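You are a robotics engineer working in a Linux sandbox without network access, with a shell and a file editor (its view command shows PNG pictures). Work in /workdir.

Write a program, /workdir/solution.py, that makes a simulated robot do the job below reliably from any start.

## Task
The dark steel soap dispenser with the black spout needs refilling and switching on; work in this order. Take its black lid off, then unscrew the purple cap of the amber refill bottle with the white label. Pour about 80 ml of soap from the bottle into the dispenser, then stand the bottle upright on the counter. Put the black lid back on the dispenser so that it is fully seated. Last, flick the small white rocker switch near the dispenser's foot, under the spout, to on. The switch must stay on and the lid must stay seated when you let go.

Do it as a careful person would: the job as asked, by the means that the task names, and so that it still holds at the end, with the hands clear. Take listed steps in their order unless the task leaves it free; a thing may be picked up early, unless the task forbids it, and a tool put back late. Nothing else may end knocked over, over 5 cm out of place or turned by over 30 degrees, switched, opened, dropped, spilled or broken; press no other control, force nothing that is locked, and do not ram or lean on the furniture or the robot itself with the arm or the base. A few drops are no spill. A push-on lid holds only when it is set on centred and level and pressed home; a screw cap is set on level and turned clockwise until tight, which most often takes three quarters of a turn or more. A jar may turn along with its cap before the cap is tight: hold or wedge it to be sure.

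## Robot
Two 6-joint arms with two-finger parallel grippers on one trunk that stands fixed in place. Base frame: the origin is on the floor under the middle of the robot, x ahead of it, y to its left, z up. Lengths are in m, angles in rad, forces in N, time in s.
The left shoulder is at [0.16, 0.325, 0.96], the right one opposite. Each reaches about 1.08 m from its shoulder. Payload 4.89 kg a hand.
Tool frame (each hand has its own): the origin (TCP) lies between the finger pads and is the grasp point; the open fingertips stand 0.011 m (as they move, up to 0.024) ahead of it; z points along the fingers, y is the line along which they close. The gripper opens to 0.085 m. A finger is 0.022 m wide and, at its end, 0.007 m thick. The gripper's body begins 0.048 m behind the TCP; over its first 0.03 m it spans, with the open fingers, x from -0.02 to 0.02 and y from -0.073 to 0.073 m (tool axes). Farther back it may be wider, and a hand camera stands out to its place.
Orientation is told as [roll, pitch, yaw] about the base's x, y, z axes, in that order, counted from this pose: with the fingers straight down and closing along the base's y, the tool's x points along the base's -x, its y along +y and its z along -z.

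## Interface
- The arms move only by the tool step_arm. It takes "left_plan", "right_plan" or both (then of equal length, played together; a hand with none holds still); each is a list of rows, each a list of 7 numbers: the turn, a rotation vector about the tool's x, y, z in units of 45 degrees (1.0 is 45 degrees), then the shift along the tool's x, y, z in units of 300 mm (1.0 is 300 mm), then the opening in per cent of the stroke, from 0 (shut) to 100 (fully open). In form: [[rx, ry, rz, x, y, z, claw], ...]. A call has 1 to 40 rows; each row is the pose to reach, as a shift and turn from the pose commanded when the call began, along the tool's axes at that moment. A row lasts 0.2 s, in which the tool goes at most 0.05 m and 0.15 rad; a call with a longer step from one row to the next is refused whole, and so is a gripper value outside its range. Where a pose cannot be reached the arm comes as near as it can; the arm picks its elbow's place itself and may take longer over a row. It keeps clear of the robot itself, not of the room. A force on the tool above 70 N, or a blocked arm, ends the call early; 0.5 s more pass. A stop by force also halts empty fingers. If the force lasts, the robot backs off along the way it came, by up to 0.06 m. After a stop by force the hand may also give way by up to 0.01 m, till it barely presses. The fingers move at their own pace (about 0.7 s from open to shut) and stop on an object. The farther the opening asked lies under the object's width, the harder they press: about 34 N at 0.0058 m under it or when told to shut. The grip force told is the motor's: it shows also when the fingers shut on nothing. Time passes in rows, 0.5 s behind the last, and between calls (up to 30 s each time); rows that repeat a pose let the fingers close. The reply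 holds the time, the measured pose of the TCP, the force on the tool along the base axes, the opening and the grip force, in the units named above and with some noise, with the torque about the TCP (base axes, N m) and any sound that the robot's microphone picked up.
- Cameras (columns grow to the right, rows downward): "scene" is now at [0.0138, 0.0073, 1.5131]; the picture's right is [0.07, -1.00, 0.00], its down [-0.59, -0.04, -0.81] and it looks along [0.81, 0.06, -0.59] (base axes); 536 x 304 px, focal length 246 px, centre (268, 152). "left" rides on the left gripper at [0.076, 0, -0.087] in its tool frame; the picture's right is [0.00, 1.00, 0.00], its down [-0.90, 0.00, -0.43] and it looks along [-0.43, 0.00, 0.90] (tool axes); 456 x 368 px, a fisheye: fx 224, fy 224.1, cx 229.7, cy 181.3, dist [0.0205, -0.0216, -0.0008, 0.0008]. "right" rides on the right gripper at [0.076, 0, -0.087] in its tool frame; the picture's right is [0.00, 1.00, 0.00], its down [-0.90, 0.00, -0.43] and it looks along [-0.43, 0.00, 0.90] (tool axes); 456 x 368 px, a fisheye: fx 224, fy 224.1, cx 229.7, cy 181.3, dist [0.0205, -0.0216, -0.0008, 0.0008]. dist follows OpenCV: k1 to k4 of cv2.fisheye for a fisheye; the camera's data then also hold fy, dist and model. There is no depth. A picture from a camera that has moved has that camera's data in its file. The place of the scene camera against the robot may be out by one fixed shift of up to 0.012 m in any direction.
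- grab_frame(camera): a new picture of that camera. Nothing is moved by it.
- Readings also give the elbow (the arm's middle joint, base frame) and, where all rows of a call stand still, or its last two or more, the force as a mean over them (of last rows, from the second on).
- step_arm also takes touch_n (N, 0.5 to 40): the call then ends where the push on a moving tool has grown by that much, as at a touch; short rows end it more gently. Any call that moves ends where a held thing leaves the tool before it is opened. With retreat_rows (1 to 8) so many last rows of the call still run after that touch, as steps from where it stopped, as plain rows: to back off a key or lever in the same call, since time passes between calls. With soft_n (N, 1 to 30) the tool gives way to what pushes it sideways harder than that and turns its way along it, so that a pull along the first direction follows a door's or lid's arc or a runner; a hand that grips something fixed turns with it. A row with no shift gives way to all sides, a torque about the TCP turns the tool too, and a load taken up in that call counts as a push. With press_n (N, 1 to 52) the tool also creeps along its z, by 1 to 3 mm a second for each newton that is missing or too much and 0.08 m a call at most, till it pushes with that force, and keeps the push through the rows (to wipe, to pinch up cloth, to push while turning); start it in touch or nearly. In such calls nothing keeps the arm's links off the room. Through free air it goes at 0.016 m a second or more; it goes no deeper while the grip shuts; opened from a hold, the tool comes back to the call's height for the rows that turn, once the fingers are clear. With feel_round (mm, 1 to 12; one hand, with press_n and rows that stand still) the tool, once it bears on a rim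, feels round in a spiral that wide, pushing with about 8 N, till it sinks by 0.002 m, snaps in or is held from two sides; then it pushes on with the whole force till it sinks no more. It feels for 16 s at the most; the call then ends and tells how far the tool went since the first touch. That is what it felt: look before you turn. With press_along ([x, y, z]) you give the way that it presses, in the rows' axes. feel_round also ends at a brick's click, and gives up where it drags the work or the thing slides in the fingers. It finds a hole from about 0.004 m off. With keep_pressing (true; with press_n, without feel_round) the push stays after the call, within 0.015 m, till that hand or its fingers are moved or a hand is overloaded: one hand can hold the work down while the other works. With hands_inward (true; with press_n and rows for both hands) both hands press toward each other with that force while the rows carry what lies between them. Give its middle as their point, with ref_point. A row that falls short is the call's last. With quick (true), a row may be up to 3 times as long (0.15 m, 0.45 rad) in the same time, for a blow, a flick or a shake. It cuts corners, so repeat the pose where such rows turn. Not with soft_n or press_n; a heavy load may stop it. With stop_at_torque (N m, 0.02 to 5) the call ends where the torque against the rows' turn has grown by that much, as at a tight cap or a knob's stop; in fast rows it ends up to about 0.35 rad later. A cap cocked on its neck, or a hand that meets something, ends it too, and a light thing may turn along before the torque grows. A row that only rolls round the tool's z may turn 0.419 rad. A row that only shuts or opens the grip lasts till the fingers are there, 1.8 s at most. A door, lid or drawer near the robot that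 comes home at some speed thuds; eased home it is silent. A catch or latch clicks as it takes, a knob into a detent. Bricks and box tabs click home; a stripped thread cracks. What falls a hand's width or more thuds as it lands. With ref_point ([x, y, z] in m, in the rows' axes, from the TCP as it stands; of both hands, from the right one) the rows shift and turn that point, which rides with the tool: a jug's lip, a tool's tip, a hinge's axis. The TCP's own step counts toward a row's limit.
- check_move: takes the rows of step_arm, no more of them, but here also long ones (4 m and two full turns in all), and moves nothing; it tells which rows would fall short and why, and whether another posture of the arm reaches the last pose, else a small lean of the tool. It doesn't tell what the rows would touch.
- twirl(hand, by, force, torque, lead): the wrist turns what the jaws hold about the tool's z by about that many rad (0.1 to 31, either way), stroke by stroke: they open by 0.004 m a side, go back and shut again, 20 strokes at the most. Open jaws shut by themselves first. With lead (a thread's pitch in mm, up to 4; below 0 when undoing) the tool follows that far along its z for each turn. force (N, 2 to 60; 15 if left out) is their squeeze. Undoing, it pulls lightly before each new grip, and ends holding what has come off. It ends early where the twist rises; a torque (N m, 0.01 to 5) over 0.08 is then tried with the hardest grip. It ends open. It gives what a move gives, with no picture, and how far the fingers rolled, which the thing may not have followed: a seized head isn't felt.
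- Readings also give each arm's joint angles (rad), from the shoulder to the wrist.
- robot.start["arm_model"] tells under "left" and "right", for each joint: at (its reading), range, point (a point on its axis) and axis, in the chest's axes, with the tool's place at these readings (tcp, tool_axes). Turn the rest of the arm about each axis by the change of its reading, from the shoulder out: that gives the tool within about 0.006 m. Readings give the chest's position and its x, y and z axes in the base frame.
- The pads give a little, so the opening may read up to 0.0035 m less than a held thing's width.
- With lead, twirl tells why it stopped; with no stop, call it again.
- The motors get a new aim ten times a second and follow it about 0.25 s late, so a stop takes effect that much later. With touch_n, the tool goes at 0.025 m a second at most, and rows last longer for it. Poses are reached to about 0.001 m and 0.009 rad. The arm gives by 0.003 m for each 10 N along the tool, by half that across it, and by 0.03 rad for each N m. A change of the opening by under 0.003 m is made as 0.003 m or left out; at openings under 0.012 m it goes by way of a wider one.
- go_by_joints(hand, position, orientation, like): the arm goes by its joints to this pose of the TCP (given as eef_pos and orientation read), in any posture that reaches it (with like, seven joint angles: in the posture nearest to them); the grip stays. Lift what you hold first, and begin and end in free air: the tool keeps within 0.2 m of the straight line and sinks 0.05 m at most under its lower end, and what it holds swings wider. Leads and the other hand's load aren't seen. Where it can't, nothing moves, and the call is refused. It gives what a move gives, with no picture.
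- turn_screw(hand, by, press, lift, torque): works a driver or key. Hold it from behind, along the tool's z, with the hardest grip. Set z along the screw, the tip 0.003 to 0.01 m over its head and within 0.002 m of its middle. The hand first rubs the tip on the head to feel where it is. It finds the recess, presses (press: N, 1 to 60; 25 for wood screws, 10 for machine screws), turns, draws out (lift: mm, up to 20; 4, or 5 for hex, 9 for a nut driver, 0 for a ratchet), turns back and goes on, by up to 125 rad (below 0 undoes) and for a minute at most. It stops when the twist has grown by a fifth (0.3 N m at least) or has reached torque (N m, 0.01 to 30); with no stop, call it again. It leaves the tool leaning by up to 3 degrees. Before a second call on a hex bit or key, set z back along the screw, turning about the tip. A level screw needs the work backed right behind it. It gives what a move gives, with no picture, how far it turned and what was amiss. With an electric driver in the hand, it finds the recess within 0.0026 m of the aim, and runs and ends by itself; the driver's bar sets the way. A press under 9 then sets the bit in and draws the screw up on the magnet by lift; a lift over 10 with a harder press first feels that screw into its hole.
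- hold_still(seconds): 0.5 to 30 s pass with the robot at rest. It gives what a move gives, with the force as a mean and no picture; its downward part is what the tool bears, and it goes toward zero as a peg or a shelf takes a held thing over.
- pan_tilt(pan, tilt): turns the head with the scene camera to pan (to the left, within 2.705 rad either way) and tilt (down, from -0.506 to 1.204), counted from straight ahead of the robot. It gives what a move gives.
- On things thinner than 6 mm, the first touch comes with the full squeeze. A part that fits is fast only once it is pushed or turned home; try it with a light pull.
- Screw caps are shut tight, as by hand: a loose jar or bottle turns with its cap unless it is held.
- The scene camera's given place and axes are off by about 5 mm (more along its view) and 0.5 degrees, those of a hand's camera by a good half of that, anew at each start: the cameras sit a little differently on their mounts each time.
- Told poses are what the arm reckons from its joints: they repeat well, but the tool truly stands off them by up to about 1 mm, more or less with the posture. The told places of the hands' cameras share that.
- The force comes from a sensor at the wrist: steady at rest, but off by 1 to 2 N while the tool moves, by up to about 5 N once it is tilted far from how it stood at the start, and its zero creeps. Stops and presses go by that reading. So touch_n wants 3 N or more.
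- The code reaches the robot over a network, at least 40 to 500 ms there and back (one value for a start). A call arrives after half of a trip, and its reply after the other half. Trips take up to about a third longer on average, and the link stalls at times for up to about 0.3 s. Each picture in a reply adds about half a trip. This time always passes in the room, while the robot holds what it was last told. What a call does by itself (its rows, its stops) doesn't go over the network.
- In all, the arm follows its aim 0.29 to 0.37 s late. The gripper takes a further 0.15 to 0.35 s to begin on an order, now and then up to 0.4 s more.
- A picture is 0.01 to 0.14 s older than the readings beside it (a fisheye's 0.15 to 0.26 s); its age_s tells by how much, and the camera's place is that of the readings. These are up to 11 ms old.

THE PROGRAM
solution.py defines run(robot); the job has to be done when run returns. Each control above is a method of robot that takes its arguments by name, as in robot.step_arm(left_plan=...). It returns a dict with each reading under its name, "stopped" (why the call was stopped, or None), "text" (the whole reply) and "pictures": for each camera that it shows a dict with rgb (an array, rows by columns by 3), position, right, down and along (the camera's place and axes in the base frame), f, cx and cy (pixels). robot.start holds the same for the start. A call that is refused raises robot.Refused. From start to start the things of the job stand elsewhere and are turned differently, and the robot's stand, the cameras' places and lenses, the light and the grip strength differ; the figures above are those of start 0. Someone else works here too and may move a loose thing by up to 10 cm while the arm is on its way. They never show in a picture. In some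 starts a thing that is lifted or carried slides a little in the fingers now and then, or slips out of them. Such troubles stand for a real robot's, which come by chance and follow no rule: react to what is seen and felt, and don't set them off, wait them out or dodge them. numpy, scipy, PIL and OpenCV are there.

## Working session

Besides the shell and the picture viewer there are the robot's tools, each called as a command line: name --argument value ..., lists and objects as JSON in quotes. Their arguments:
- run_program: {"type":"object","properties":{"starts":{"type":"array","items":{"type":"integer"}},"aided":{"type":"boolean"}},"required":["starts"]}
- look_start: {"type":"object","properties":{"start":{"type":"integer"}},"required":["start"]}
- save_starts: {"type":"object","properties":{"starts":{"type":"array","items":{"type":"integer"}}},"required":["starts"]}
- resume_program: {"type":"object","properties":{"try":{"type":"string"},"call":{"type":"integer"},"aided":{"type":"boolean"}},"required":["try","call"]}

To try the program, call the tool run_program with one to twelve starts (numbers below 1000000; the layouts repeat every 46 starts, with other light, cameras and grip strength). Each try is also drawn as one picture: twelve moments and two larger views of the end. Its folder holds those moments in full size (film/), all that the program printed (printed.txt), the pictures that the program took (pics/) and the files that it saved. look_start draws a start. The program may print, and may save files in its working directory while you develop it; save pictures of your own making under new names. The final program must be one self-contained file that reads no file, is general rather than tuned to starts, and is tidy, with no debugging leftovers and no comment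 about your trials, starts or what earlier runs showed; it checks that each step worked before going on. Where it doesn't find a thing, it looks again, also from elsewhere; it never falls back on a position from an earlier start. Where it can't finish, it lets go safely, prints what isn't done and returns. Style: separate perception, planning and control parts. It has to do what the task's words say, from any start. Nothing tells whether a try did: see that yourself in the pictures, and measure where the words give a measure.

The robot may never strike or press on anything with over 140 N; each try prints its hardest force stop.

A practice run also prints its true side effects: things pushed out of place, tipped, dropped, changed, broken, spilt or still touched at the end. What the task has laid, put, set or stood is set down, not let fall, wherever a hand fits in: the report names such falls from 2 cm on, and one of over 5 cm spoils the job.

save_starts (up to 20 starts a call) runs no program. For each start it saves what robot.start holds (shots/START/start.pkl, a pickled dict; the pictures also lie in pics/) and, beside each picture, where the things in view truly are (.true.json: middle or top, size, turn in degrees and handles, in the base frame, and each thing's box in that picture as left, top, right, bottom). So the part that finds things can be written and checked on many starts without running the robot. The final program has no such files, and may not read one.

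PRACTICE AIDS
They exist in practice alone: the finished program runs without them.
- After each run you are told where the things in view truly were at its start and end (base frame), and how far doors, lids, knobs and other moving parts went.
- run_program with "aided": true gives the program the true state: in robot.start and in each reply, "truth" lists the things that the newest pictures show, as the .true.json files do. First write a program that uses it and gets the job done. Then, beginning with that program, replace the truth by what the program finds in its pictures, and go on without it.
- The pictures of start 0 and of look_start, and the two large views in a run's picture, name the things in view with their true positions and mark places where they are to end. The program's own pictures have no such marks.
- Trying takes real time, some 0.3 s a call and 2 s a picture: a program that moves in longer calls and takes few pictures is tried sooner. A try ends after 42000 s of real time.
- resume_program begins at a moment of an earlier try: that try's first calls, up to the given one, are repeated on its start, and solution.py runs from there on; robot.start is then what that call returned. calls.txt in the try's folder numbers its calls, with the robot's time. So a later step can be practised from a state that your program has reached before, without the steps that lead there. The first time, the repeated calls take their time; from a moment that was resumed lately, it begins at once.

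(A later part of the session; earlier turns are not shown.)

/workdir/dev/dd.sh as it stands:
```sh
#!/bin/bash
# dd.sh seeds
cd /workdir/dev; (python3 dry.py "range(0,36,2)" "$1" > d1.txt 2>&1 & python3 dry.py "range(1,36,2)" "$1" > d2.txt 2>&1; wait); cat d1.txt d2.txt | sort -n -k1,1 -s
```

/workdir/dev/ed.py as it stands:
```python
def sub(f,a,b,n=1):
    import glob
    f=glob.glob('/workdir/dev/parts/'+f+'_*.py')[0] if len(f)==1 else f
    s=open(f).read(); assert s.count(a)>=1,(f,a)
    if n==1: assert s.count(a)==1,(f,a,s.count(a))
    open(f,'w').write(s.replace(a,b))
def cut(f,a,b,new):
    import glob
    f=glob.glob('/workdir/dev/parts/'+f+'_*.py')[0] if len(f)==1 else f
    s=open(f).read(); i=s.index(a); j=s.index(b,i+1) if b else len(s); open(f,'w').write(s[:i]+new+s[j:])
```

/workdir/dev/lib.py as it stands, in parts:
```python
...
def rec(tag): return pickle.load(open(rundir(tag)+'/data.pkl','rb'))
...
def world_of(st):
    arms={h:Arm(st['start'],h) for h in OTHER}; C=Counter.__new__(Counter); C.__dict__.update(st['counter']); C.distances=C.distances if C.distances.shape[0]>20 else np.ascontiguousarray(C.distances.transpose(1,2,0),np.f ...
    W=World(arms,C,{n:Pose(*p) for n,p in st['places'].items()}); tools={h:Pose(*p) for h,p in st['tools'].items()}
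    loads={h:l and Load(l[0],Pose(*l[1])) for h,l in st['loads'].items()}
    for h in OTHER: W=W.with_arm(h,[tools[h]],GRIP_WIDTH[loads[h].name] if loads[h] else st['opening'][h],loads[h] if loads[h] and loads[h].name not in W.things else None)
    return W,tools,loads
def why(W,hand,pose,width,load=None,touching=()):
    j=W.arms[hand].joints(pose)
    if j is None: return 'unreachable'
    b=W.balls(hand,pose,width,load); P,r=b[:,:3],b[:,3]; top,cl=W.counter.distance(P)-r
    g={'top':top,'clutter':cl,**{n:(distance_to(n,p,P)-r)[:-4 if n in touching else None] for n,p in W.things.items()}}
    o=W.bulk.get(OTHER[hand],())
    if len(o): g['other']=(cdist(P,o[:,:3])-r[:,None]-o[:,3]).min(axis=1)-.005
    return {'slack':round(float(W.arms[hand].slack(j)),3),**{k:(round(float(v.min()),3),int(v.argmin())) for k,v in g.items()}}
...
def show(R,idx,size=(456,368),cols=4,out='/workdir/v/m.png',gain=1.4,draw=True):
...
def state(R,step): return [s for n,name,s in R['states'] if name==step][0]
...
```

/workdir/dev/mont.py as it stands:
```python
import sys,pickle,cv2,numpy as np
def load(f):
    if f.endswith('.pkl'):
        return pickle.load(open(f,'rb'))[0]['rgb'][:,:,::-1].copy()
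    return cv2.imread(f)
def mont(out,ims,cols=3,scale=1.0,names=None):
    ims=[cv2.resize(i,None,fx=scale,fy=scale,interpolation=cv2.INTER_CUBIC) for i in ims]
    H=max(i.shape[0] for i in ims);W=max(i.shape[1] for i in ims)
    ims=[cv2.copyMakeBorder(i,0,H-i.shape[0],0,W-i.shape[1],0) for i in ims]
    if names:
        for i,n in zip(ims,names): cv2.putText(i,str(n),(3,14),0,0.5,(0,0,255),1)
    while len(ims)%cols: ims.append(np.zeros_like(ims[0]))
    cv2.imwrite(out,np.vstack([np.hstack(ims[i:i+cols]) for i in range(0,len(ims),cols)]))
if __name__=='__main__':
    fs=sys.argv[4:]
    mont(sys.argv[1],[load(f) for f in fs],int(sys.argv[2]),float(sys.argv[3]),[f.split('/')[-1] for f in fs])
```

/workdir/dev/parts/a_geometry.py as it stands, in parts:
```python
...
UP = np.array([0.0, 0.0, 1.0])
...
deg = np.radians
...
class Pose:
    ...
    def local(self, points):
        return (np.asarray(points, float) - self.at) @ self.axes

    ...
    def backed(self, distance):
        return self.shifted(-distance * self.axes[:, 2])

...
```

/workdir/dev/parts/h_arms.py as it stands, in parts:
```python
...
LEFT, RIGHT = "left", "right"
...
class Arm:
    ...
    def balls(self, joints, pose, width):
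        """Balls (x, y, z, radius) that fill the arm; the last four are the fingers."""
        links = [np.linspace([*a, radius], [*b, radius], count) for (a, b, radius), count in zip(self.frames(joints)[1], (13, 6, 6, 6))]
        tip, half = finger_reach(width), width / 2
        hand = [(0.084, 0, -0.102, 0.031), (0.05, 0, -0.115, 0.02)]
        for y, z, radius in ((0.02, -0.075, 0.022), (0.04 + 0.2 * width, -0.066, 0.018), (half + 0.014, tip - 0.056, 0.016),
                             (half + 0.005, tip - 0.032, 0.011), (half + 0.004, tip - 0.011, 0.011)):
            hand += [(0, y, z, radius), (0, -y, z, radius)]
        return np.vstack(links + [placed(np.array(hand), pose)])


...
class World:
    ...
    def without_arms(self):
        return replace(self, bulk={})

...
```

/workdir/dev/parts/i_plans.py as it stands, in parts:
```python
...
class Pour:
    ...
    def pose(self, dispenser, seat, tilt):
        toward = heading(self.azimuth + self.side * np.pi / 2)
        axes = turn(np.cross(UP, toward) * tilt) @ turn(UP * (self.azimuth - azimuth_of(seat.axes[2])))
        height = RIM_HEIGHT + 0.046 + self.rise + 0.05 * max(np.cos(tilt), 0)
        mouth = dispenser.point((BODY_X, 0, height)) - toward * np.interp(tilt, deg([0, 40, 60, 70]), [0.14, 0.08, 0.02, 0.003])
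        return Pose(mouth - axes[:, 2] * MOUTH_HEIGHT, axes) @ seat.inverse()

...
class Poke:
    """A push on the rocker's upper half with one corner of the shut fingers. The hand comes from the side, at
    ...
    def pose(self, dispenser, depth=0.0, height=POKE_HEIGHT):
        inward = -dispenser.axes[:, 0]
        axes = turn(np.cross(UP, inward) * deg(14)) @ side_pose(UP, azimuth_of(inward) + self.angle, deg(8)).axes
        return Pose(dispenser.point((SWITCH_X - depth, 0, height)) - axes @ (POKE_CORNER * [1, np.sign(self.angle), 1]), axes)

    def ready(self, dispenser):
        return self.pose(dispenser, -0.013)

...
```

```bash
cd /workdir/dev && ./lg.sh 034; python3 - <<'E'
exec(open('lib.py').read())
R=rec('034_start31'); print([k for k in R['views'][-1]['truth']]); 
for e in R['views'][-3:]: print({k:v for k,v in e['truth'].get('sensor soap dispenser',{}).items()})
E
```

```text
#### 034_start30
|find_t@0|take_l@12|unscre@41 gauge 33.2 11.1 v17|pour_s@76 tipped 122.4 gauge 13.9 1.4 v42|seat_l@108
[125 233] track dispenser left v51 s 0.35 sh 1.00 err [-0.2, -0.7, -0.1] yaw -1.3 lean 0.0 1.9s
[130 236] track dispenser left v55 s 0.07 sh 1.00 err [-0.1, -0.6, -0.1] yaw 0.4 lean 0.0 1.9s snap|switch@148 click poke 65.0 10 0.0 True|put_di@172
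#### 034_start31
|find_t@0|take_l@12|unscre@63 gauge 32.6 9.7 v25|pour_s@99 tipped 124.9 gauge 13.8 0.8 v50|seat_l@131
[149 360] track dispenser left v59 s 0.22 sh 1.00 err [0.6, -0.4, -0.3] yaw -0.2 lean 0.0 2.3s
[153 367] SLID lid [0.9, -0.1, -1.3] 2.7 s 0.80 snap|switch@170 click poke 65.0 10 0.0 True|put_di@194
#### 034_start32
|find_t@0|take_l@12|unscre@62 gauge 33.0 7.4 v26|pour_s@100 tipped 123.0 gauge 1.0 0.0 v51|seat_l@133
[150 276] track dispenser left v60 s 0.13 sh 1.00 err [0.7, -0.9, 0.3] yaw -1.0 lean 0.0 2.0s snap|switch@171 click poke 58.0 10 0.0 True|put_di@195
#### 034_start33
|find_t@0|take_l@12
[38 74] SLID lid [0.3, 0.0, 4.4] 1.2 s 0.55|unscre@45 gauge 88.8 0.3 v23
[73 138] SLID bottle [-9.4, 1.0, -0.7] 1.0 s 0.52 gauge 32.4 0.5 v36 gauge 32.7 10.3 v44|pour_s@144 tipped 124.4
[163 332] load bottle v65 s 0.46 sh 0.53 w 0.0612 err [6.8, 1.7, -0.2] yaw lean 0.2 seat [-99.3, 0.1, 10.0]
[165 337] SLID bottle [-1.5, 0.3, -12.2] 2.3 s 0.58 gauge 14.1 0.6 v70|seat_l@178
[195 382] track dispenser left v79 s 0.28 sh 1.00 err [0.2, 1.8, -0.1] yaw 0.8 lean 0.0 2.4s snap|switch@213
[233 445] moved bottle cap [13.0, 2.0, 0.0] 88.0 86.0 click poke 58.0 10 0.0 True|put_di@237
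#### 034_start34
|find_t@0|take_l@12|unscre@63 gauge 32.5 14.1 v25
[85 183] moved bottle cap [1.0, 0.0, 21.0] 155.0 155.0|pour_s@94 tipped 125.0 gauge 12.7 0.4 v48|seat_l@126
[144 310] track dispenser left v57 s 0.28 sh 1.00 err [0.6, -1.5, 0.7] yaw -0.9 lean 0.0 2.2s snap|switch@165 click poke 65.0 10 0.0 True|put_di@188
#### 034_start35
|find_t@0|take_l@12|unscre@43 gauge 33.1 13.4 v18|pour_s@78 tipped 122.7 gauge 14.5 0.8 v43|seat_l@110
[127 274] about dispenser left v50 0.36 -> 0.36 [0.0, 0.0, -1.0]
[127 274] track dispenser left v52 s 0.20 sh 1.00 err [1.7, 0.7, 1.2] yaw 0.3 lean 0.0 2.8s
[132 280] track dispenser left v56 s 0.21 sh 1.00 err [1.6, 0.8, 1.2] yaw 0.1 lean 0.0 1.9s snap|switch@149 click poke 65.0 10 0.0 True|put_di@172
['sensor soap dispenser', 'soap refill bottle', 'counter', 'bottle cap', 'dispenser lid', 'water jug', 'makeup chest top drawer', 'trinket dish', 'reading glasses', 'dental brace', 'makeup chest middle drawer', 'comb', 'baby soother', 'silver ring', 'gold ring', 'hairbrush', 'ultrasonic cleaner', 'cleaner lid', 'heated roller', 'roller switch', 'care chest top drawer', 'care chest middle drawer', 'heated roller set', 'hair dryer', 'roller set lid', 'hair dryer switch', 'flosser hose', 'dispenser switch', 'makeup brush', 'cleaner button', 'flosser wand', 'flosser dial', 'water flosser', 'jet button']
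{'name': 'sensor soap dispenser', 'centre': [0.857, 0.131, 0.961], 'size': [0.072, 0.141, 0.172], 'yaw': -153.0, 'tilt': 0, 'foot_top_z': [0.875, 1.047]}
{'name': 'sensor soap dispenser', 'centre': [0.857, 0.131, 0.961], 'size': [0.072, 0.141, 0.172], 'yaw': -153.0, 'tilt': 0, 'foot_top_z': [0.875, 1.047]}
{'name': 'sensor soap dispenser', 'centre': [0.858, 0.129, 0.961], 'size': [0.072, 0.141, 0.172], 'yaw': -153.0, 'tilt': 0, 'foot_top_z': [0.875, 1.047]}
```

```bash
cd /workdir/dev && sed -n '/== switch_on/,$p' ../runs/034_start33/log.txt | cut -c1-170 | tail -12; cat > x5.py <<'E'
exec(open('lib.py').read())
print(rec('034_start31')['views'][-1]['truth']['dispenser switch'], rec('034_start31')['views'][0]['truth'].get('dispenser switch'), rec('034_start30')['views'][-1]['truth']['dispenser switch'])
R=rec('034_start33')
W,tools,loads=world_of(state(R,'put_dispenser_back'))
d=W.things['dispenser']; poke=Poke(deg(58)); print(d.at,d.yaw,W.things['cap'].at)
for back in (-.02,0,.03,.05,.07):
    p=poke.ready(d).backed(back) if back>=0 else poke.pose(d,.01); print(back,why(W.without_arms(),RIGHT,p,0.0,touching=['dispenser']),p.local(W.things['cap'].at+UP*.016))
print([ (i,e['n'],e['camera']) for i,e in enumerate(R['views'])][-6:])
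show(R,[len(R['views'])-3,len(R['views'])-2],cols=2,size=(684,552))
E
python3 x5.py
```

```text
[219 422] track dispenser left v87 s 0.72 sh 0.71 err [0.9, 0.9, -0.1] yaw -0.1 lean 0.0 
[221 426] close left dispenser 0.0719 z [-0.01, 0.01, -1.0] x [0.92, -0.38, -0.01] F [-0.1, 0.9, 1.1]
[226 434] bear 12 [0.2, 2.6, 11.0] 1008.7
[228 439] track dispenser right v88 s 0.60 sh 0.78 err [-0.3, 1.0, -0.1] yaw -0.1 lean 0.0 
[230 441] track dispenser right v89 s 0.61 sh 0.62 err [-0.5, 0.6, -0.1] yaw -0.1 lean 0.0 
[231 443] bear 12 [-1.2, 0.3, 13.3] 1008.4
[233 445]    moved bottle cap [13.0, 2.0, 0.0] 88.0 86.0
[233 450]     step_arm stopped in row 21 (right hand): the force on the tool changed by as much as was asked; the ['heard: click'] 
[234 452] poke 58.0 10 0.0 True
[236 455] bear 3 [0.8, 0.3, 2.5] 1008.2
[237 460] == put_dispenser_back
[240 464] track dispenser left v90 s 0.66 sh 1.00 err [-0.0, 1.0, -0.1] yaw -0.3 lean 0.0 
{'name': 'dispenser switch', 'centre': [0.856, 0.134, 0.905], 'handles': [[0.855, 0.136, 0.912]], 'moves': 'turns', 'axis': [0.89, 0.45, 0.0], 'pivot': [0.856, 0.132, 0.905], 'now': 9.0, 'shut_open': [-9.0, 9.0]} None {'name': 'dispenser switch', 'centre': [0.824, 0.125, 0.905], 'handles': [[0.823, 0.127, 0.912]], 'moves': 'turns', 'axis': [0.93, 0.36, 0.0], 'pivot': [0.825, 0.123, 0.905], 'now': 9.0, 'shut_open': [-9.0, 9.0]}
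[0.8413 0.1695 0.8749] 2.7559696885992664 [0.7109 0.1218 0.8749]
-0.02 {'slack': 0.05, 'top': (0.024, 30), 'clutter': (0.179, 42), 'dispenser': (0.022, 37), 'cap': (0.009, 30), 'bottle': (0.133, 13)} [-0.0466  0.0049 -0.0817]
0 {'slack': 0.051, 'top': (0.024, 30), 'clutter': (0.172, 42), 'dispenser': (0.036, 37), 'cap': (0.01, 30), 'bottle': (0.154, 13)} [-0.0395  0.0238 -0.0708]
0.03 {'slack': 0.055, 'top': (0.032, 30), 'clutter': (0.193, 42), 'dispenser': (0.064, 37), 'cap': (0.023, 37), 'bottle': (0.165, 13)} [-0.0395  0.0238 -0.0408]
0.05 {'slack': 0.058, 'top': (0.038, 41), 'clutter': (0.209, 42), 'dispenser': (0.084, 37), 'cap': (0.028, 37), 'bottle': (0.175, 13)} [-0.0395  0.0238 -0.0208]
0.07 {'slack': 0.06, 'top': (0.044, 41), 'clutter': (0.225, 42), 'dispenser': (0.097, 38), 'cap': (0.03, 41), 'bottle': (0.186, 13)} [-0.0395  0.0238 -0.0008]
[(85, 215, 'left'), (86, 217, 'left'), (87, 219, 'left'), (88, 228, 'right'), (89, 230, 'right'), (90, 240, 'left')]
```

```bash
cd /workdir/dev && cat > x6.py <<'E'
exec(open('ed.py').read())
sub('h','''        hand = [(0.084, 0, -0.102, 0.031), (0.05, 0, -0.115, 0.02)]
''','''        camera = [(0.084, 0, -0.102, 0.031), (0.05, 0, -0.115, 0.02)]
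        hand = camera + [(-0.027, 0, -0.088, 0.016), (-0.019, 0.02, -0.088, 0.016), (-0.019, -0.02, -0.088, 0.016)]
''')
E
python3 x6.py; python3 x5.py | sed -n 3,5p; time Q=300 ./dd.sh "range(0,3)"
```

```text
-0.02 {'slack': 0.05, 'top': (0.022, 33), 'clutter': (0.179, 45), 'dispenser': (0.022, 40), 'cap': (0.007, 33), 'bottle': (0.133, 13)} [-0.0466  0.0049 -0.0817]
0 {'slack': 0.051, 'top': (0.022, 33), 'clutter': (0.172, 45), 'dispenser': (0.036, 40), 'cap': (0.008, 33), 'bottle': (0.154, 13)} [-0.0395  0.0238 -0.0708]
0.03 {'slack': 0.055, 'top': (0.03, 33), 'clutter': (0.193, 45), 'dispenser': (0.064, 40), 'cap': (0.023, 40), 'bottle': (0.165, 13)} [-0.0395  0.0238 -0.0408]
real	2m7.546s
user	3m45.172s
sys	0m0.640s
```

```bash
cd /workdir/dev && cat parts/a_geometry.py parts/b_shapes.py parts/c_things.py parts/d_views.py
```

```text
"""Refill the soap dispenser and switch it on.

The right hand works from the side: it steadies the dispenser, pours, and flicks the switch.
The left hand works from above: it handles the lid and the cap, and holds or turns the dispenser.

Parts: geometry, perception (pictures to poses), planning (poses to collision-free motions),
control (motions to robot calls), and the job that ties them together.
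"""

import contextlib
import itertools
import re
from dataclasses import dataclass, field, replace
from functools import cached_property

import cv2
import numpy as np
from scipy import ndimage
from scipy.spatial import ConvexHull
from scipy.spatial.distance import cdist
from scipy.spatial.transform import Rotation

# ======================================================================================
# Geometry
# ======================================================================================

UP = np.array([0.0, 0.0, 1.0])
FINGERS_DOWN = np.diag([-1.0, 1.0, -1.0])
deg = np.radians


def unit(vectors):
    vectors = np.asarray(vectors, float)
    return vectors / (np.linalg.norm(vectors, axis=-1, keepdims=True) + 1e-15)


def wrap(angle):
    return (angle + np.pi) % (2 * np.pi) - np.pi


def heading(azimuth):
    return np.array([np.cos(azimuth), np.sin(azimuth), 0.0])


def azimuth_of(vector):
    return np.arctan2(vector[1], vector[0])


def turn(vector):
    """Rotation matrix of a rotation vector."""
    return cv2.Rodrigues(np.asarray(vector, float))[0]


def turn_vector(matrix):
    return Rotation.from_matrix(matrix).as_rotvec()


def axes_along(z, x):
    """Right-handed axes with the given z, and with x as near the given one as can be."""
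    z = unit(z)
    x = unit(x - z * (z @ x))
    return np.column_stack([x, np.cross(z, x), z])


@dataclass(frozen=True, eq=False)
class Pose:
    at: np.ndarray
    axes: np.ndarray = field(default_factory=lambda: np.eye(3))

    @staticmethod
    def standing(at, yaw=0.0):
        return Pose(np.asarray(at, float), turn(UP * yaw))

    @property
    def yaw(self):
        return azimuth_of(self.axes[:, 0])

    @property
    def lean(self):
        return np.arccos(np.clip(self.axes[2, 2], -1, 1))

    def point(self, local):
        return np.asarray(local, float) @ self.axes.T + self.at

    def local(self, points):
        return (np.asarray(points, float) - self.at) @ self.axes

    def __matmul__(self, other):
        return Pose(self.point(other.at), self.axes @ other.axes)

    def inverse(self):
        return Pose(-self.at @ self.axes, self.axes.T)

    def shifted(self, shift):
        return Pose(self.at + shift, self.axes)

    def raised(self, height):
        return self.shifted(UP * height)

    def backed(self, distance):
        return self.shifted(-distance * self.axes[:, 2])

    def turned(self, vector, about=None):
        about = self.at if about is None else about
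        return Pose(about + turn(vector) @ (self.at - about), turn(vector) @ self.axes)

    def gap_to(self, other):
        """Distance and angle to another pose."""
        cosine = (np.trace(self.axes.T @ other.axes) - 1) / 2
        return np.linalg.norm(other.at - self.at), np.arccos(np.clip(cosine, -1, 1))

    def line_to(self, goal, stride=0.04, swing=0.13):
        """Evenly spaced poses up to and including the goal."""
        rotation = turn_vector(self.axes.T @ goal.axes)
        count = max(1, int(np.ceil(max(np.linalg.norm(goal.at - self.at) / stride, np.linalg.norm(rotation) / swing))))
        return [Pose(self.at + (goal.at - self.at) * part, self.axes @ turn(rotation * part))
                for part in np.arange(1, count + 1) / count]


# ======================================================================================
# Perception: shapes
# ======================================================================================

class Solid:
    """The convex hull of some points, rounded outward. `shade` is +1 for a part that is darker
    than what lies round it, -1 for a brighter one, and 0 where it may be either."""

    def __init__(self, core, rounding, shade=0):
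        self.core, self.rounding, self.shade = np.asarray(core, float), rounding, shade
        planes = np.unique(ConvexHull(self.core).equations.round(5), axis=0)
        self.normals, self.offsets = planes[:, :3], planes[:, 3] - rounding

    @staticmethod
    def box(x, y, z, rounding, shade=0):
        spans = [(min(span) + rounding, max(span) - rounding) for span in (x, y, z)]
        return Solid(list(itertools.product(*spans)), rounding, shade)

    @staticmethod
    def drum(radii, z, rounding, shade=0, x=0.0):
        levels = (z[0] + rounding, z[1] - rounding)
        return Solid(np.vstack([ring(np.subtract(radii, rounding), level, x) for level in levels]), rounding, shade)

    def outline(self, eye, spacing):
        """Points on the silhouette as seen from `eye`, with their outward normals."""
        middle = self.core.mean(axis=0)
        seen = (self.core - eye) @ axes_along(middle - eye, np.array([0.48, 0.6, 0.64]))
        flat = 1000 * seen[:, :2] / np.maximum(seen[:, 2:], 1e-3)
        order = cv2.convexHull(flat.astype(np.float32), returnPoints=False).ravel()
        points, normals = trace(self.core[np.r_[order, order[0]]], eye, spacing, middle)
        return points + self.rounding * normals, normals

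    def hides(self, eye, points):
        slope = (points - eye) @ self.normals.T
        reach = -(self.normals @ eye + self.offsets) / np.where(np.abs(slope) < 1e-9, 1e-9, slope)
        enters = np.where(slope <= -1e-9, reach, 0).max(axis=1)
        leaves = np.where(slope > -1e-9, reach, 1).min(axis=1)
        return enters < np.minimum(leaves, 1)


class Crease:
    """A line on a thing's surface; `shade` compares its inner side with its outer one."""

    def __init__(self, corners, shade=0, closed=True):
        self.corners, self.shade = np.vstack([corners, corners[:1]]) if closed else np.array(corners), shade

    def outline(self, eye, spacing):
        return trace(self.corners, eye, spacing, self.corners.mean(axis=0))

    def hides(self, eye, points):
        return np.zeros(len(points), bool)


class Brow(Crease):
    """The edge of a glossy top face, which shows only above the wall that is turned to the eye."""

    def outline(self, eye, spacing):
        points, normals = super().outline(eye, spacing)
        shown = (unit(points - self.corners.mean(axis=0)) * unit(eye - points)).sum(axis=1) > 0.1
        return points[shown], normals[shown]


def ring(radii, z, x=0.0, count=48):
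    angles = np.arange(count) * 2 * np.pi / count
    return np.column_stack([x + radii[0] * np.cos(angles), radii[-1] * np.sin(angles), np.full(count, z)])


def trace(corners, eye, spacing, inside):
    """Samples along a line, evenly spaced as the eye sees it, and normals across the line of sight."""
    sides = np.diff(corners, axis=0)
    across = np.cross(unit(corners[:-1] + sides / 2 - eye), sides)
    ends = np.r_[0, np.cumsum(np.linalg.norm(across, axis=1) + 1e-12)]
    marks = np.arange(spacing / 2, ends[-1], spacing)
    index = np.searchsorted(ends, marks) - 1
    points = corners[index] + sides[index] * ((marks - ends[index]) / np.diff(ends)[index])[:, None]
    normals = unit(across[index])
    return points, normals * np.sign(((points - inside) * normals).sum(axis=1, keepdims=True))


@dataclass
class Shape:
    """The parts whose outlines are matched, and further ones that only hide them."""
    parts: list
    covers: list = field(default_factory=list)

    def edges(self, pose, eye, spacing=0.004):
        """Visible outline points, their outward normals (both in the base frame) and their shades.
        A dark part shows no edge in front of another dark one."""
        eye = pose.local(eye)
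        found = []
        for part in self.parts:
            points, normals = part.outline(eye, spacing)
            probes = points + 0.0005 * normals + 0.002 * unit(eye - points)
            shown = np.ones(len(points), bool)
            for other in self.parts + self.covers:
                if other is not part:
                    both_dark = part.shade > 0 and other.shade > 0 and isinstance(part, Solid)
                    shown &= ~other.hides(eye, eye + (probes - eye) * (10 if both_dark else 1))
            found.append(np.column_stack([points, normals, np.full(len(points), part.shade)])[shown])
        found = np.vstack(found)
        return pose.point(found[:, :3]), found[:, 3:6] @ pose.axes.T, found[:, 6]


# The dispenser's frame lies on the counter under the middle of its lid, with x along the spout.
BODY_X, BODY_RADIUS, RIM_HEIGHT = 0.003, 0.036, 0.150
LID_RADII, LID_HEIGHT = (0.028, 0.035), 0.014
LID_PROFILE = ((0.0, 0.0), (0.0005, 0.0115), (0.0025, 0.0138))  # (inset, height)
SPOUT_TOP = 0.172
SWITCH_X, SWITCH_Z = 0.045, 0.030
# The bottle's frame lies in the middle of its foot; its profile is given as (radius, height).
BOTTLE_PROFILE = ((0.030, 0.0), (0.033, 0.004), (0.033, 0.115), (0.0324, 0.133), (0.0313, 0.142), (0.0281, 0.150), (0.0125, 0.180))
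BOTTLE_RADIUS, MOUTH_HEIGHT = 0.033, 0.198
BOTTLE_FLOOR, ML_PER_METRE = 0.006, 3050.0
# How many millilitres stay in the bottle at a tilt, in degrees.
RETAINED = ((1, 125), (4, 121), (7, 118), (12, 115), (16, 112), (24, 108), (38, 104), (63, 100), (88, 96), (125, 90), (220, 85), (320, 80))
CAP_RADIUS, CAP_BOTTOM, CAP_TOP = 0.0169, 0.186, 0.2003


def lid_solid(bottom, shade, upside_down=False):
    return Solid(np.vstack([ring(np.subtract(LID_RADII, inset), bottom + (LID_HEIGHT - z if upside_down else z))
                            for inset, z in LID_PROFILE]), 0.0, shade)


SPOUT = Solid.box((0.031, 0.1074), (-0.0166, 0.0166), (0.1526, 0.1715), 0.004, shade=1)
SWITCH = Solid.box((0.037, SWITCH_X), (-0.007, 0.007), (SWITCH_Z - 0.010, SWITCH_Z + 0.010), 0.001, shade=-1)
OPEN_DISPENSER = Shape(
    parts=[Solid.drum([0.0354], (0, 0.1495), 0.001, x=BODY_X), SPOUT, SWITCH,
           Solid.box((0.034, 0.041), (-0.0143, 0.0143), (0.118, 0.157), 0.001, shade=1),
           Crease(ring([0.0338], 0.1508, BODY_X), shade=1), Crease(ring([0.0363], 0.1508, BODY_X), shade=-1)],
    covers=[Solid.drum([0.0325], (0.148, 0.1494), 0.0, shade=1, x=BODY_X)])
CLOSED_DISPENSER = Shape(OPEN_DISPENSER.parts + [lid_solid(RIM_HEIGHT, shade=1)], OPEN_DISPENSER.covers)
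COLUMN = Shape([Solid.drum([0.035], (0, 0.158), 0.002)])
LID = Shape([lid_solid(0.0, shade=0), Brow(ring(np.subtract(LID_RADII, 0.0013), 0.0113), shade=-1)])
UPTURNED_LID = Shape([lid_solid(0.0, shade=0, upside_down=True), Brow(ring(LID_RADII, LID_HEIGHT), shade=-1)])

BOTTLE_BODY = Solid(np.vstack([ring([radius], z) for radius, z in BOTTLE_PROFILE]), 0.0)
COLLAR = Solid.drum([0.0165], (0.180, 0.1826), 0.0012)
NECK = Solid.drum([0.0134], (0.181, MOUTH_HEIGHT), 0.0003)
CAPPED_BOTTLE = Shape([BOTTLE_BODY, COLLAR, Solid.drum([CAP_RADIUS], (CAP_BOTTOM, CAP_TOP), 0.001)], [NECK])
OPEN_BOTTLE = Shape([BOTTLE_BODY, COLLAR, NECK])
CAP = Shape([Solid.drum([CAP_RADIUS], (0, CAP_TOP - CAP_BOTTOM), 0.001)])

WIDE_OPEN, FINGER_HALF_WIDTH = 0.085, 0.011
OPEN_FINGERS = Shape([crease for side in (-1, 1) for crease in (
    Crease([(0.0097, side * y, z) for y, z in ((0.0451, 0.0101), (0.0505, 0.0101), (0.0505, -0.0249), (0.0451, -0.0249))]),
    Crease([(x, side * 0.0429, z) for x, z in ((0.007, 0.0114), (-0.0109, 0.0114), (-0.0109, -0.02))], closed=False))])


def finger_reach(width):
    """How far the fingertips stand ahead of the TCP at an opening."""
    return 0.024 - 0.057 * (1 - np.sqrt(1 - np.clip((width / 2 - 0.005) / 0.057, -1, 1) ** 2))


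def hand_solids(width):
    """Generous solids round the pads, the links and the palm, in the tool's frame."""
    tip, half = finger_reach(width), width / 2
    solids = [Solid.box((-0.03, 0.034), (-0.04, 0.04), (-0.10, -0.06), 0.002)]
    for side in (-1, 1):
        solids.append(Solid.box((-0.012, 0.012), (side * half, side * (half + 0.010)), (tip - 0.04, tip + 0.001), 0.001))
        links = [(half - 0.001, tip - 0.038), (half + 0.012, tip - 0.028), (half + 0.028, tip - 0.046),
                 (0.068, -0.08), (0.003, -0.08)]
        solids.append(Solid([(x, side * y, z) for x in (-0.018, 0.018) for y, z in links], 0.002))
    return solids


# ======================================================================================
# Perception: pictures and outline fitting
# ======================================================================================

VIVID = 2.5  # how much more a change of hue counts as an edge than one of brightness


def sample(image, pixels, mode=cv2.INTER_LINEAR):
    """Image values at pixel positions of any shape; zero outside the picture."""
    grid = np.asarray(pixels, np.float32).reshape(-1, 2)
    count = len(grid)
    grid = np.pad(grid, ((0, 256 - count % 256), (0, 0))).reshape(-1, 256, 2)
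    values = cv2.remap(image, grid, None, mode).reshape(-1, *image.shape[2:])[:count]
    return values.reshape(np.shape(pixels)[:-1] + image.shape[2:])


class View:
    """One picture with its camera. A hand's view also knows the tool's pose and opening,
    and `mount`, the camera's offset from its told place in the tool's axes."""

    def __init__(self, picture, tool=None, width=None, mount=np.zeros(3)):
        self.rgb = np.asarray(picture["rgb"])
        self.tool, self.width = tool, width
        self.axes = np.column_stack([picture["right"], picture["down"], picture["along"]])
        self.eye = np.array(picture["position"], float) + (tool.axes @ mount if tool else 0)
        self.focal = np.array([picture["f"], picture.get("fy", picture["f"])])
        self.centre = np.array([picture["cx"], picture["cy"]]) - 0.5
        self.bending = picture["dist"] if picture.get("model") == "fisheye" else None
        self.colour = cv2.GaussianBlur(self.rgb.astype(np.float32), (0, 0), 0.7)
        grey = self.colour.mean(axis=2, keepdims=True)
        self.vivid = grey + VIVID * (self.colour - grey)
        self.light = cv2.GaussianBlur(self.colour.mean(axis=2), (0, 0), 4) + 30
        self.usable = self.find_usable()

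    def bend(self, angle):
        square = angle * angle
        k1, k2, k3, k4 = self.bending
        return angle * (1 + square * (k1 + square * (k2 + square * (k3 + square * k4))))

    def project(self, points):
        local = (np.asarray(points, float) - self.eye) @ self.axes
        if self.bending is None:
            return local[..., :2] / np.maximum(local[..., 2:], 1e-3) * self.focal + self.centre
        radial = np.hypot(local[..., :1], local[..., 1:2]) + 1e-12
        angle = np.minimum(np.arctan2(radial, local[..., 2:]), 1.5)
        return local[..., :2] / radial * self.bend(angle) * self.focal + self.centre

    def rays(self, pixels):
        flat = (np.asarray(pixels, float) - self.centre) / self.focal
        if self.bending is None:
            return unit(np.concatenate([flat, np.ones_like(flat[..., :1])], axis=-1)) @ self.axes.T
        radial = np.linalg.norm(flat, axis=-1, keepdims=True) + 1e-12
        angle = radial.copy()
        for _ in range(6):
            angle += radial - self.bend(angle)
        return np.concatenate([flat / radial * np.sin(angle), np.cos(angle)], axis=-1) @ self.axes.T

    def find_usable(self):
        """Mask of the pixels inside the lens circle that the camera's own hand does not cover."""
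        usable = np.zeros(self.rgb.shape[:2], np.uint8)
        usable[3:-3, 3:-3] = 1
        if self.tool is not None:
            rows, columns = np.indices(usable.shape)
            usable[np.hypot(columns - self.centre[0], rows - self.centre[1]) > 0.51 * usable.shape[1]] = 0
            for solid in hand_solids(self.width):
                self.blank(usable, solid, self.tool)
        return usable

    def blank(self, mask, solid, pose):
        points, _ = solid.outline(pose.local(self.eye), 0.002)
        cv2.fillPoly(mask, [np.round(self.project(pose.point(points))).astype(np.int32)], 0)

    def blank_shape(self, mask, shape, pose):
        for part in shape.parts:
            if isinstance(part, Solid):
                self.blank(mask, part, pose)

    def blank_balls(self, balls):
        for *centre, radius in balls:
            offset = np.array(centre) - self.eye
            if offset @ self.axes[:, 2] > radius:
                rim = Pose(np.array(centre), axes_along(offset, self.axes[:, 0])).point(ring([radius], 0.0, count=16))
                cv2.fillPoly(self.usable, [np.round(self.project(rim)).astype(np.int32)], 0)

    def sees(self, pixels):
        return sample(self.usable, pixels, cv2.INTER_NEAREST) > 0

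    @cached_property
    def edge_maps(self):
        """For eight directions, how much more edge runs across it near each pixel than round about."""
        smooth = cv2.GaussianBlur(self.vivid, (0, 0), 0.7)
        slope_x, slope_y = (cv2.Sobel(smooth, cv2.CV_32F, *order) / 8 for order in ((1, 0), (0, 1)))
        slopes = [np.linalg.norm(slope_x * np.cos(angle) + slope_y * np.sin(angle), axis=2) / self.light
                  for angle in np.arange(8) * np.pi / 8]
        maps = []
        for index, slope in enumerate(slopes):
            clean = np.maximum(slope - 0.7 * slopes[index - 4], 0).astype(np.float32)
            edge = clean / (clean + 0.03)
            maps.append((cv2.GaussianBlur(edge, (0, 0), 1.0) - 0.7 * cv2.GaussianBlur(edge, (0, 0), 6)) * self.usable)
        return np.array(maps)

    def tint(self, plus, minus):
        """How far one colour channel exceeds another, against the brightness."""
        return (self.colour[..., plus] - self.colour[..., minus]) / (self.colour.sum(axis=2) + 40) * self.usable

    def across(self, points, normals):
        """Where outline points lie in the picture, their normals there, and pixels per metre across."""
        pixels = self.project(points)
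        along = unit(self.project(points + 1e-4 * np.cross(normals, unit(points - self.eye))) - pixels)
        outward = np.stack([-along[:, 1], along[:, 0]], axis=-1)
        scale = ((self.project(points + 1e-4 * normals) - pixels) * outward).sum(axis=1) / 1e-4
        return pixels, outward * np.sign(scale)[:, None], np.abs(scale)

    def contrast(self, pixels, outward, shades, offsets):
        """Edge strength at some offsets along each outward normal; the wrong shade counts less."""
        along = np.stack([-outward[:, 1], outward[:, 0]], axis=-1)[:, None]
        spots = pixels[:, None] + outward[:, None] * offsets[None, :, None]
        half = outward[:, None] / 2
        step = sum(sample(self.vivid, spots + along * k + half) - sample(self.vivid, spots + along * k - half)
                   for k in (-1.5, 0, 1.5)) / 3
        strength = np.linalg.norm(step, axis=-1) / (sample(self.light, pixels)[:, None] + 1)
        return strength * np.where(step.sum(axis=-1) * shades[:, None] < 0, 0.25, 1)

    def nearest_edges(self, pixels, outward, shades, reach):
        """Offset to the best edge within `reach` pixels of each point, and how clear it is (0 to 1)."""
        offsets = np.arange(-reach - 0.25, reach + 0.26, 0.25)
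        strength = self.contrast(pixels, outward, shades, offsets)
        before, middle, after = strength[:, :-2], strength[:, 1:-1], strength[:, 2:]
        clarity = np.where((middle >= before) & (middle > after), middle ** 2 / (middle ** 2 + 0.07 ** 2), 0)
        best = (clarity * np.sqrt(np.sqrt(middle)) * np.exp(-0.5 * (offsets[1:-1] / reach) ** 2)).argmax(axis=1)
        pick = np.arange(len(pixels)), best
        curve = np.minimum(before[pick] + after[pick] - 2 * middle[pick], -1e-6)
        return offsets[best + 1] + 0.125 * np.clip((before[pick] - after[pick]) / curve, -1, 1), clarity[pick]


@dataclass
class Match:
    pose: Pose
    score: float  # share of the visible outline that lies on clear edges
    shown: float  # share of the outline that the pictures show


def fit_outline(shape, views, guess, spread, reaches=(6, 4, 3, 2, 2), frame=np.eye(3), masked=True):
    """Moves a shape from `guess` onto the edges in the views. `spread` tells how far it may be off
    in shift and turn along the axes of `frame`."""
    pose, total = guess, np.zeros(6)
    stiffness = np.diag(1 / np.square(spread))
    for reach in reaches:
        rows, offsets, clarity, count = [], [], [], 0
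        for view in views:
            points, normals, shades = shape.edges(pose, view.eye, 0.012 * np.linalg.norm(view.eye - pose.at))
            pixels, outward, scale = view.across(points, normals)
            keep = view.sees(pixels) | (not masked)
            count += len(keep)
            offset, clear = view.nearest_edges(pixels[keep], outward[keep], shades[keep], reach)
            levers = np.hstack([normals @ frame, np.cross(points - pose.at, normals) @ frame])
            rows.append((scale[:, None] * levers)[keep])
            offsets.append(offset)
            clarity.append(clear)
        rows, offsets, clarity = np.vstack(rows), np.concatenate(offsets), np.concatenate(clarity)
        if len(rows) < 12:
            return Match(guess, 0.0, 0.0)
        step = np.zeros(6)
        for slack in (reach, reach / 2, reach / 3, reach / 4):
            weights = 0.5 * clarity / (1 + ((offsets - rows @ step) / slack) ** 2) ** 2
            step = np.linalg.solve(rows.T @ (weights[:, None] * rows) + stiffness,
                                   rows.T @ (weights * offsets) - stiffness @ total)
        total += step
        pose = pose.turned(frame @ step[3:]).shifted(frame @ step[:3])
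    score = np.mean(clarity * np.exp(-0.5 * ((offsets - rows @ step) / 0.8) ** 2))
    return Match(pose, float(score), len(rows) / count)
```

```bash
cd /workdir/dev && cat parts/e_finding.py parts/f_soap.py parts/j_control.py
```

```text
# ======================================================================================
# Perception: finding the things
# ======================================================================================

RED, GREEN, BLUE = 0, 1, 2
FIXED = 1e-5


def grid_round(middle, reach, step):
    """Places on a level square grid; `reach` is one half-width or one for each of x and y."""
    xs, ys = (np.arange(-round(half / step), round(half / step) + 1) * step for half in np.broadcast_to(reach, 2))
    return np.array([(x, y, 0.0) for x in xs for y in ys]) + middle


def measure_mount(view):
    """Offset of a hand camera from its told place, from how it sees its own open fingers."""
    points, normals, shades = OPEN_FINGERS.edges(view.tool, view.eye, 0.002)
    _, outward, _ = view.across(points, normals)
    shifts = np.array(list(itertools.product(np.arange(-0.008, 0.0081, 0.001), repeat=3)))
    pixels = view.project(points + (shifts @ view.tool.axes.T)[:, None])
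    step = np.linalg.norm(sample(view.colour, pixels + outward) - sample(view.colour, pixels - outward), axis=-1)
    step /= sample(view.light, pixels) + 1
    best = shifts[np.argmax((step / (step + 0.3)).mean(axis=1) - 500 * (shifts ** 2).sum(axis=1))]
    match = fit_outline(OPEN_FINGERS, [view], view.tool @ Pose(best), [0.002] * 3 + [FIXED] * 3, (3, 2, 1.5), masked=False)
    return -view.tool.local(match.pose.at)


def outline_scores(shape, views, pose, shifts):
    """How well the shape's outline meets edges when it stands at `pose` plus each small shift."""
    total = np.zeros(len(shifts))
    for view in views:
        points, normals, _ = shape.edges(pose, view.eye, 0.008)
        _, outward, _ = view.across(points, normals)
        direction = np.round(np.arctan2(outward[:, 1], outward[:, 0]) * 8 / np.pi).astype(int) % 8
        limit = np.array(view.usable.shape[::-1]) - 1
        pixels = np.clip(np.round(view.project(points + shifts[:, None])).astype(int), 0, limit)
        total += view.edge_maps[direction, pixels[..., 1], pixels[..., 0]].sum(axis=1) / max(len(points), 1)
    return total / len(views)


def peaks(places, scores, count, apart):
    """The best places, no two of them closer than `apart`."""
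    scores, chosen = scores.copy(), []
    while len(chosen) < count and np.isfinite(scores.max()):
        chosen.append(places[np.argmax(scores)])
        scores[np.linalg.norm(places - chosen[-1], axis=1) < apart] = -np.inf
    return chosen


def scan_outline(shape, views, middle, reach, step, yaw=0.0):
    """Outline scores over a region, tile by tile."""
    shifts = grid_round(np.zeros(3), 5 * step, step)
    tiles = grid_round(middle, reach, 11 * step)
    scores = [outline_scores(shape, views, Pose.standing(tile, yaw), shifts) for tile in tiles]
    return (tiles[:, None] + shifts).reshape(-1, 3), np.concatenate(scores)


def colourfulness(views, places, height):
    """Mean colour saturation seen at a height above each place."""
    maps = [cv2.blur(np.ptp(view.colour, axis=2) / (view.colour.sum(axis=2) + 40), (3, 3)) for view in views]
    return np.mean([sample(image, view.project(places + UP * height)) for image, view in zip(maps, views)], axis=0)


def off_bare(counter, places):
    """Which places were not bare counter when it was mapped."""
    return counter.room_at(places) <= 0 if counter else np.zeros(len(places), bool)


def standing_spread(shift, height, yaw):
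    return [shift, shift, height, FIXED, FIXED, yaw]


def search_dispenser(shape, views, middle, reach, counter=None):
    """Looks for a colourless column on the counter, then for the spout round it."""
    step = min(0.006, 0.015 * min(np.linalg.norm(view.eye - middle) for view in views))
    places, scores = scan_outline(COLUMN, views, middle, reach, step)
    scores -= 0.05 * off_bare(counter, places)
    scores -= np.maximum(sum(colourfulness(views, places, height) for height in (0.04, 0.1, 0.14)) / 3 - 0.12, 0)
    shifts = grid_round(np.zeros(3), 0.009, 0.003)
    guesses = []
    for place in peaks(places, scores, 5, 0.025):
        poses = [Pose.standing(place, yaw) for yaw in deg(np.arange(0, 360, 8))]
        table = np.array([outline_scores(shape, views, pose, shifts) for pose in poses])
        which, shift = np.unravel_index(table.argmax(), table.shape)
        guesses.append(poses[which].shifted(shifts[shift]))
    matches = [fit_outline(shape, views, guess, standing_spread(0.01, 0.002, 0.2), (4, 3, 2, 2)) for guess in guesses]
    return max(matches, key=lambda match: match.score)


def bluishness(views, places):
    """How much bluer a lid-sized patch at each place is than the counter all round it."""
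    total = np.zeros(len(places))
    for view in views:
        blue = cv2.blur(view.tint(BLUE, GREEN), (3, 3))
        inside, outside = (sample(blue, view.project(places[:, None] + ring([radius], z, count=8))) for radius, z in ((0.019, LID_HEIGHT), (0.05, 0.0)))
        shown = view.sees(view.project(places + UP * LID_HEIGHT))
        total += shown * np.clip(np.percentile(inside, 20, axis=1) - np.percentile(outside, 70, axis=1), -0.02, 0.03)
    return total / len(views)


def search_lid(shape, views, middle, reach, counter):
    """Looks for a bluish patch on the counter, then for the lid's oval outline there."""
    places = grid_round(middle, reach, 0.006)
    scores = bluishness(views, places) - 0.02 * off_bare(counter, places)
    guesses = [Pose.standing(place, yaw) for place in peaks(places, scores, 4, 0.03) for yaw in deg([0, 60, 120])]
    matches = [fit_outline(shape, views, guess, standing_spread(0.008, 0.001, 0.5), (9, 6, 4, 3, 2, 2)) for guess in guesses]
    return max(matches, key=lambda match: match.score * np.sqrt(match.shown) * (bluishness(views, match.pose.at[None])[0] > 0))


def bottle_scores(views, places, capped):
    """How much each place looks like an amber column with a purple top."""
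    total = np.zeros(len(places))
    for view in views:
        amber = cv2.blur(np.clip((np.minimum(view.tint(RED, BLUE), 1.6 * view.tint(GREEN, BLUE)) - 0.12) / 0.15, 0, 1), (3, 3))
        aside = unit(np.cross(places - view.eye, UP))

        def seen(image, offset, height):
            return sample(image, view.project(places + aside * offset + UP * height))

        inside = [(0, 0.012), (0, 0.168), (-0.022, 0.14), (0.022, 0.14), (-0.024, 0.07), (0.024, 0.07), (0, 0.125)]
        total += np.mean([seen(amber, *spot) for spot in inside], axis=0)
        total -= np.mean([seen(amber, offset, 0.14) for offset in (-0.045, 0.045)], axis=0) / 2
        if capped:
            total += seen(purple_map(view), 0, 0.193) / 2
    return total / len(views)


def purple_map(view):
    return cv2.blur(np.clip((np.minimum(view.tint(BLUE, GREEN), 2 * view.tint(RED, GREEN)) - 0.03) / 0.08, 0, 1), (3, 3))


def is_capped(view, bottle):
    return sample(purple_map(view), view.project(bottle.point(ring([0.008], CAP_TOP - 0.004, count=8)))).mean() > 0.5


def search_cap(shape, views, middle, reach, counter):
    """Looks for a purple spot on the bare counter."""
    places = grid_round(middle, reach, 0.005)
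    scores = np.mean([sample(purple_map(view), view.project(places + UP * 0.008)) for view in views], axis=0) - off_bare(counter, places)
    if scores.max() < 0.3:
        return Match(Pose(middle), 0.0, 0.0)
    guess = Pose(places[(scores > 0.8 * scores.max()) & (np.linalg.norm(places - places[scores.argmax()], axis=1) < 0.03)].mean(axis=0))
    return fit_outline(shape, views, guess, standing_spread(0.006, 0.001, FIXED), (6, 4, 3, 2, 2))


def search_bottle(shape, views, middle, reach, counter=None, height_reach=0.0):
    """Looks for the bottle by its colours, also for the level it stands on if `height_reach` allows."""
    for spread, step, rise in ((reach, 0.012, height_reach), (0.018, 0.003, min(height_reach, 0.012))):
        places = np.vstack([grid_round(middle + UP * z, spread, step) for z in np.arange(-rise, rise + 1e-6, step)])
        scores = bottle_scores(views, places, shape is CAPPED_BOTTLE) - 0.1 * off_bare(counter, places)
        middle = places[scores > scores.max() - 0.01].mean(axis=0) if step < 0.01 else places[scores.argmax()]
    if scores.max() < 0.35:
        return Match(Pose(middle), 0.0, 0.0)
    return fit_outline(shape, views, Pose(middle), standing_spread(0.01, 0.01 if height_reach else 0.001, FIXED), (9, 6, 4, 3, 2, 2))


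def is_upturned(views, lid):
    """Whether the lid shows the sharp edge of its underside rather than the rounded one of its top."""
    upright, upturned = (fit_outline(shape, views, lid, standing_spread(0.004, 0.001, 0.1), (4, 3, 2, 2))
                         for shape in (LID, UPTURNED_LID))
    return upturned.score > upright.score + 0.05


def fit_held_tall(shape, view, expected, spin):
    """Where a tall thing is between the pads. It may have slid down, and tilted about the line along which they close."""
    tool = view.tool
    still = fit_outline(shape, [view], expected, [0.002, 0.001, 0.001, FIXED, FIXED, spin], (6, 4, 3, 2), tool.axes)
    down = tool.axes[:, 1] * tool.axes[2, 1] - UP
    guesses = [expected.turned(tool.axes[:, 1] * tilt, tool.at).shifted(down * drop)
               for drop in (0.0, 0.005, 0.01, 0.016, 0.023) for tilt in (0.0, -0.08, 0.08)]
    slid = [fit_outline(shape, [view], guess, [0.004, 0.001, 0.003, FIXED, 0.02, spin], (10, 6, 4, 3, 2), tool.axes)
            for guess in guesses]
    return max([still] + slid, key=lambda match: match.score + 0.12 * (match is still) - 0.5 * match.pose.gap_to(expected)[1])


def fit_held_flat(shape, view, expected):
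    """Where a flat thing is between the pads. It is taken to be where it was grasped, unless it has clearly slid or turned."""
    axis = expected.axes[:, 2]
    still = fit_outline(shape, [view], expected, standing_spread(0.0004, 0.0007, 0.02), (4, 3, 2), expected.axes)
    guesses = [expected.shifted(axis * rise).turned(axis * spin)
               for rise in (-0.008, -0.004, 0.0, 0.004, 0.008) for spin in (-0.2, 0.0, 0.2)]
    slid = [fit_outline(shape, [view], guess, standing_spread(0.0004, 0.002, 0.05), (6, 4, 3, 2), expected.axes)
            for guess in guesses]
    still.pose = expected
    return max([still] + slid, key=lambda match: match.score + 0.1 * (match is still) - 0.4 * match.pose.gap_to(expected)[1])


def fit_held(name, shape, view, expected):
    if name in ("lid", "cap"):
        return fit_held_flat(shape, view, expected)
    return fit_held_tall(shape, view, expected, 0.005 if name == "bottle" else 0.05)




def wall_pixels(view, bottle, angles, heights):
    """Where the bottle's wall lies in a view; the angles count from the side that is turned to the eye."""
    angles = azimuth_of(bottle.local(view.eye)) + angles
    wall = np.broadcast_arrays(0.0315 * np.cos(angles), 0.0315 * np.sin(angles), heights[:, None])
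    return view.project(bottle.point(np.stack(wall, axis=-1)))


def is_glass(view, pixels):
    return sample(view.tint(RED, BLUE), pixels) > 0.17


def shows_inside(view, bottle):
    """Whether the label leaves enough of the near wall free to see the soap."""
    return is_glass(view, wall_pixels(view, bottle, np.arcsin(np.linspace(-0.85, 0.85, 30)), np.linspace(0.035, 0.09, 8))).mean() > 0.45


def measure_level(sightings, highest):
    """Height of the soap over the bottle's foot, and its lead in evidence over any other height, from
    (view, bottle pose) pairs. Under the level the far wall looks darker and the near wall redder."""
    heights = np.arange(0.0, highest + 0.005, 0.00025)
    evidence = np.zeros(len(heights))
    for view, bottle in sightings:
        for angles, mix in ((np.linspace(110, 250, 40), [0.5, 0.5, 0.0]), (np.linspace(-50, 50, 20), [-1.5, 1.5, 0.0])):
            pixels = wall_pixels(view, bottle, deg(angles), heights)
            tone = np.log(sample(view.colour, pixels) + 10) @ np.array(mix)
            step = np.min([np.roll(tone, -span, axis=0) - np.roll(tone, span, axis=0) for span in (5, 12, 24)], axis=0)
            evidence += (np.clip(step, -0.25, 0.25) * ndimage.minimum_filter(is_glass(view, pixels), (25, 3))).sum(axis=1)
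    evidence[:12] = evidence[-12:] = 0
    best = evidence.argmax()
    near = slice(max(best - 8, 0), best + 9)
    weights = np.maximum(evidence[near] - 0.6 * evidence[best], 1e-9)
    rival = evidence[np.abs(heights - heights[best]) > 0.004].max()
    return float(np.average(heights[near], weights=weights)), float(evidence[best] - rival)


# ======================================================================================
# Control: robot calls
# ======================================================================================

class Setback(Exception):
    """Something did not go as planned; the step has to start over."""


def require(result, trouble):
    if not result:
        raise Setback(trouble)
    return result


class Driver:
    """Turns poses into rows, and replies into poses, forces, sounds and views."""

    def __init__(self, robot):
        self.robot, self.reading, self.sounds = robot, robot.start, set()
        self.opening = {hand: self.width(hand) for hand in OTHER}
        self.mounts = {hand: [] for hand in OTHER}  # every reading of each camera's offset

    def call(self, control, **arguments):
        try:
            self.reading = getattr(self.robot, control)(**arguments)
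        except self.robot.Refused as refusal:
            raise Setback(f"{control} was refused: {refusal}") from refusal
        self.sounds.update(word for line in self.reading["text"].splitlines() if line.startswith("heard") for word in re.findall(r"\w+", line))
        return self.reading

    def pose(self, hand):
        angles = self.reading[f"{hand}_orientation"]
        return Pose(np.array(self.reading[f"{hand}_eef_pos"], float), Rotation.from_euler("xyz", angles).as_matrix() @ FINGERS_DOWN)

    def width(self, hand):
        return self.reading[f"{hand}_gripper_width"]

    def force(self, hand):
        return np.array(self.reading[f"{hand}_wrist_force"], float)

    def wait(self, seconds):
        self.call("hold_still", seconds=seconds)

    def play(self, hand, poses, **options):
        """Runs one call through some poses and tells whether it got to their end."""
        start, claw = self.pose(hand), float(np.clip(100 * self.opening[hand] / WIDE_OPEN, 0, 100))
        rows = [[*(turn_vector(start.axes.T @ pose.axes) / deg(45)).tolist(), *(start.local(pose.at) / 0.3).tolist(), claw] for pose in poses]
        return not self.call("step_arm", **{f"{hand}_plan": rows}, **options)["stopped"]

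    def follow(self, hand, path, **options):
        """Goes along a path through free space."""
        for first in range(0, len(path), 38):
            poses = self.pose(hand).line_to(path[first]) + path[first + 1:first + 38]
            require(self.play(hand, (poses + poses[-1:])[-40:], **options), f"the {hand} hand was stopped: {self.reading['stopped']}")
            distance, angle = self.pose(hand).gap_to(poses[-1])
            require(distance < 0.012 and angle < 0.08, f"the {hand} hand fell short of its goal")

    def move(self, hand, goal, stride=0.025, **options):
        self.follow(hand, self.pose(hand).line_to(goal, stride), **options)

    def push(self, hand, shift, stride=0.002, **options):
        """A short straight move that may meet something; tells whether it was stopped."""
        poses = self.pose(hand).line_to(self.pose(hand).shifted(shift), stride)
        return not self.play(hand, poses + poses[-1:], **options)

    def grip(self, hand, opening):
        """Sets the opening and gives the width that the fingers come to."""
        self.opening[hand] = opening
        self.play(hand, [self.pose(hand)] * 3)
        return self.width(hand)

    def go_by_joints(self, hand, pose, joints):
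        angles = Rotation.from_matrix(pose.axes @ FINGERS_DOWN).as_euler("xyz")
        self.call("go_by_joints", hand=hand, position=pose.at.tolist(), orientation=angles.tolist(), like=joints.tolist())

    def view(self, camera):
        picture = self.robot.grab_frame(camera=camera)["pictures"][camera]
        if camera not in OTHER:
            return View(picture)
        tool, width, mounts = self.pose(camera), self.width(camera), self.mounts[camera]
        if width > WIDE_OPEN - 0.001 or not mounts:
            mounts.append(measure_mount(View(picture, tool, width)))
        return View(picture, tool, width, np.median(mounts, axis=0))
```

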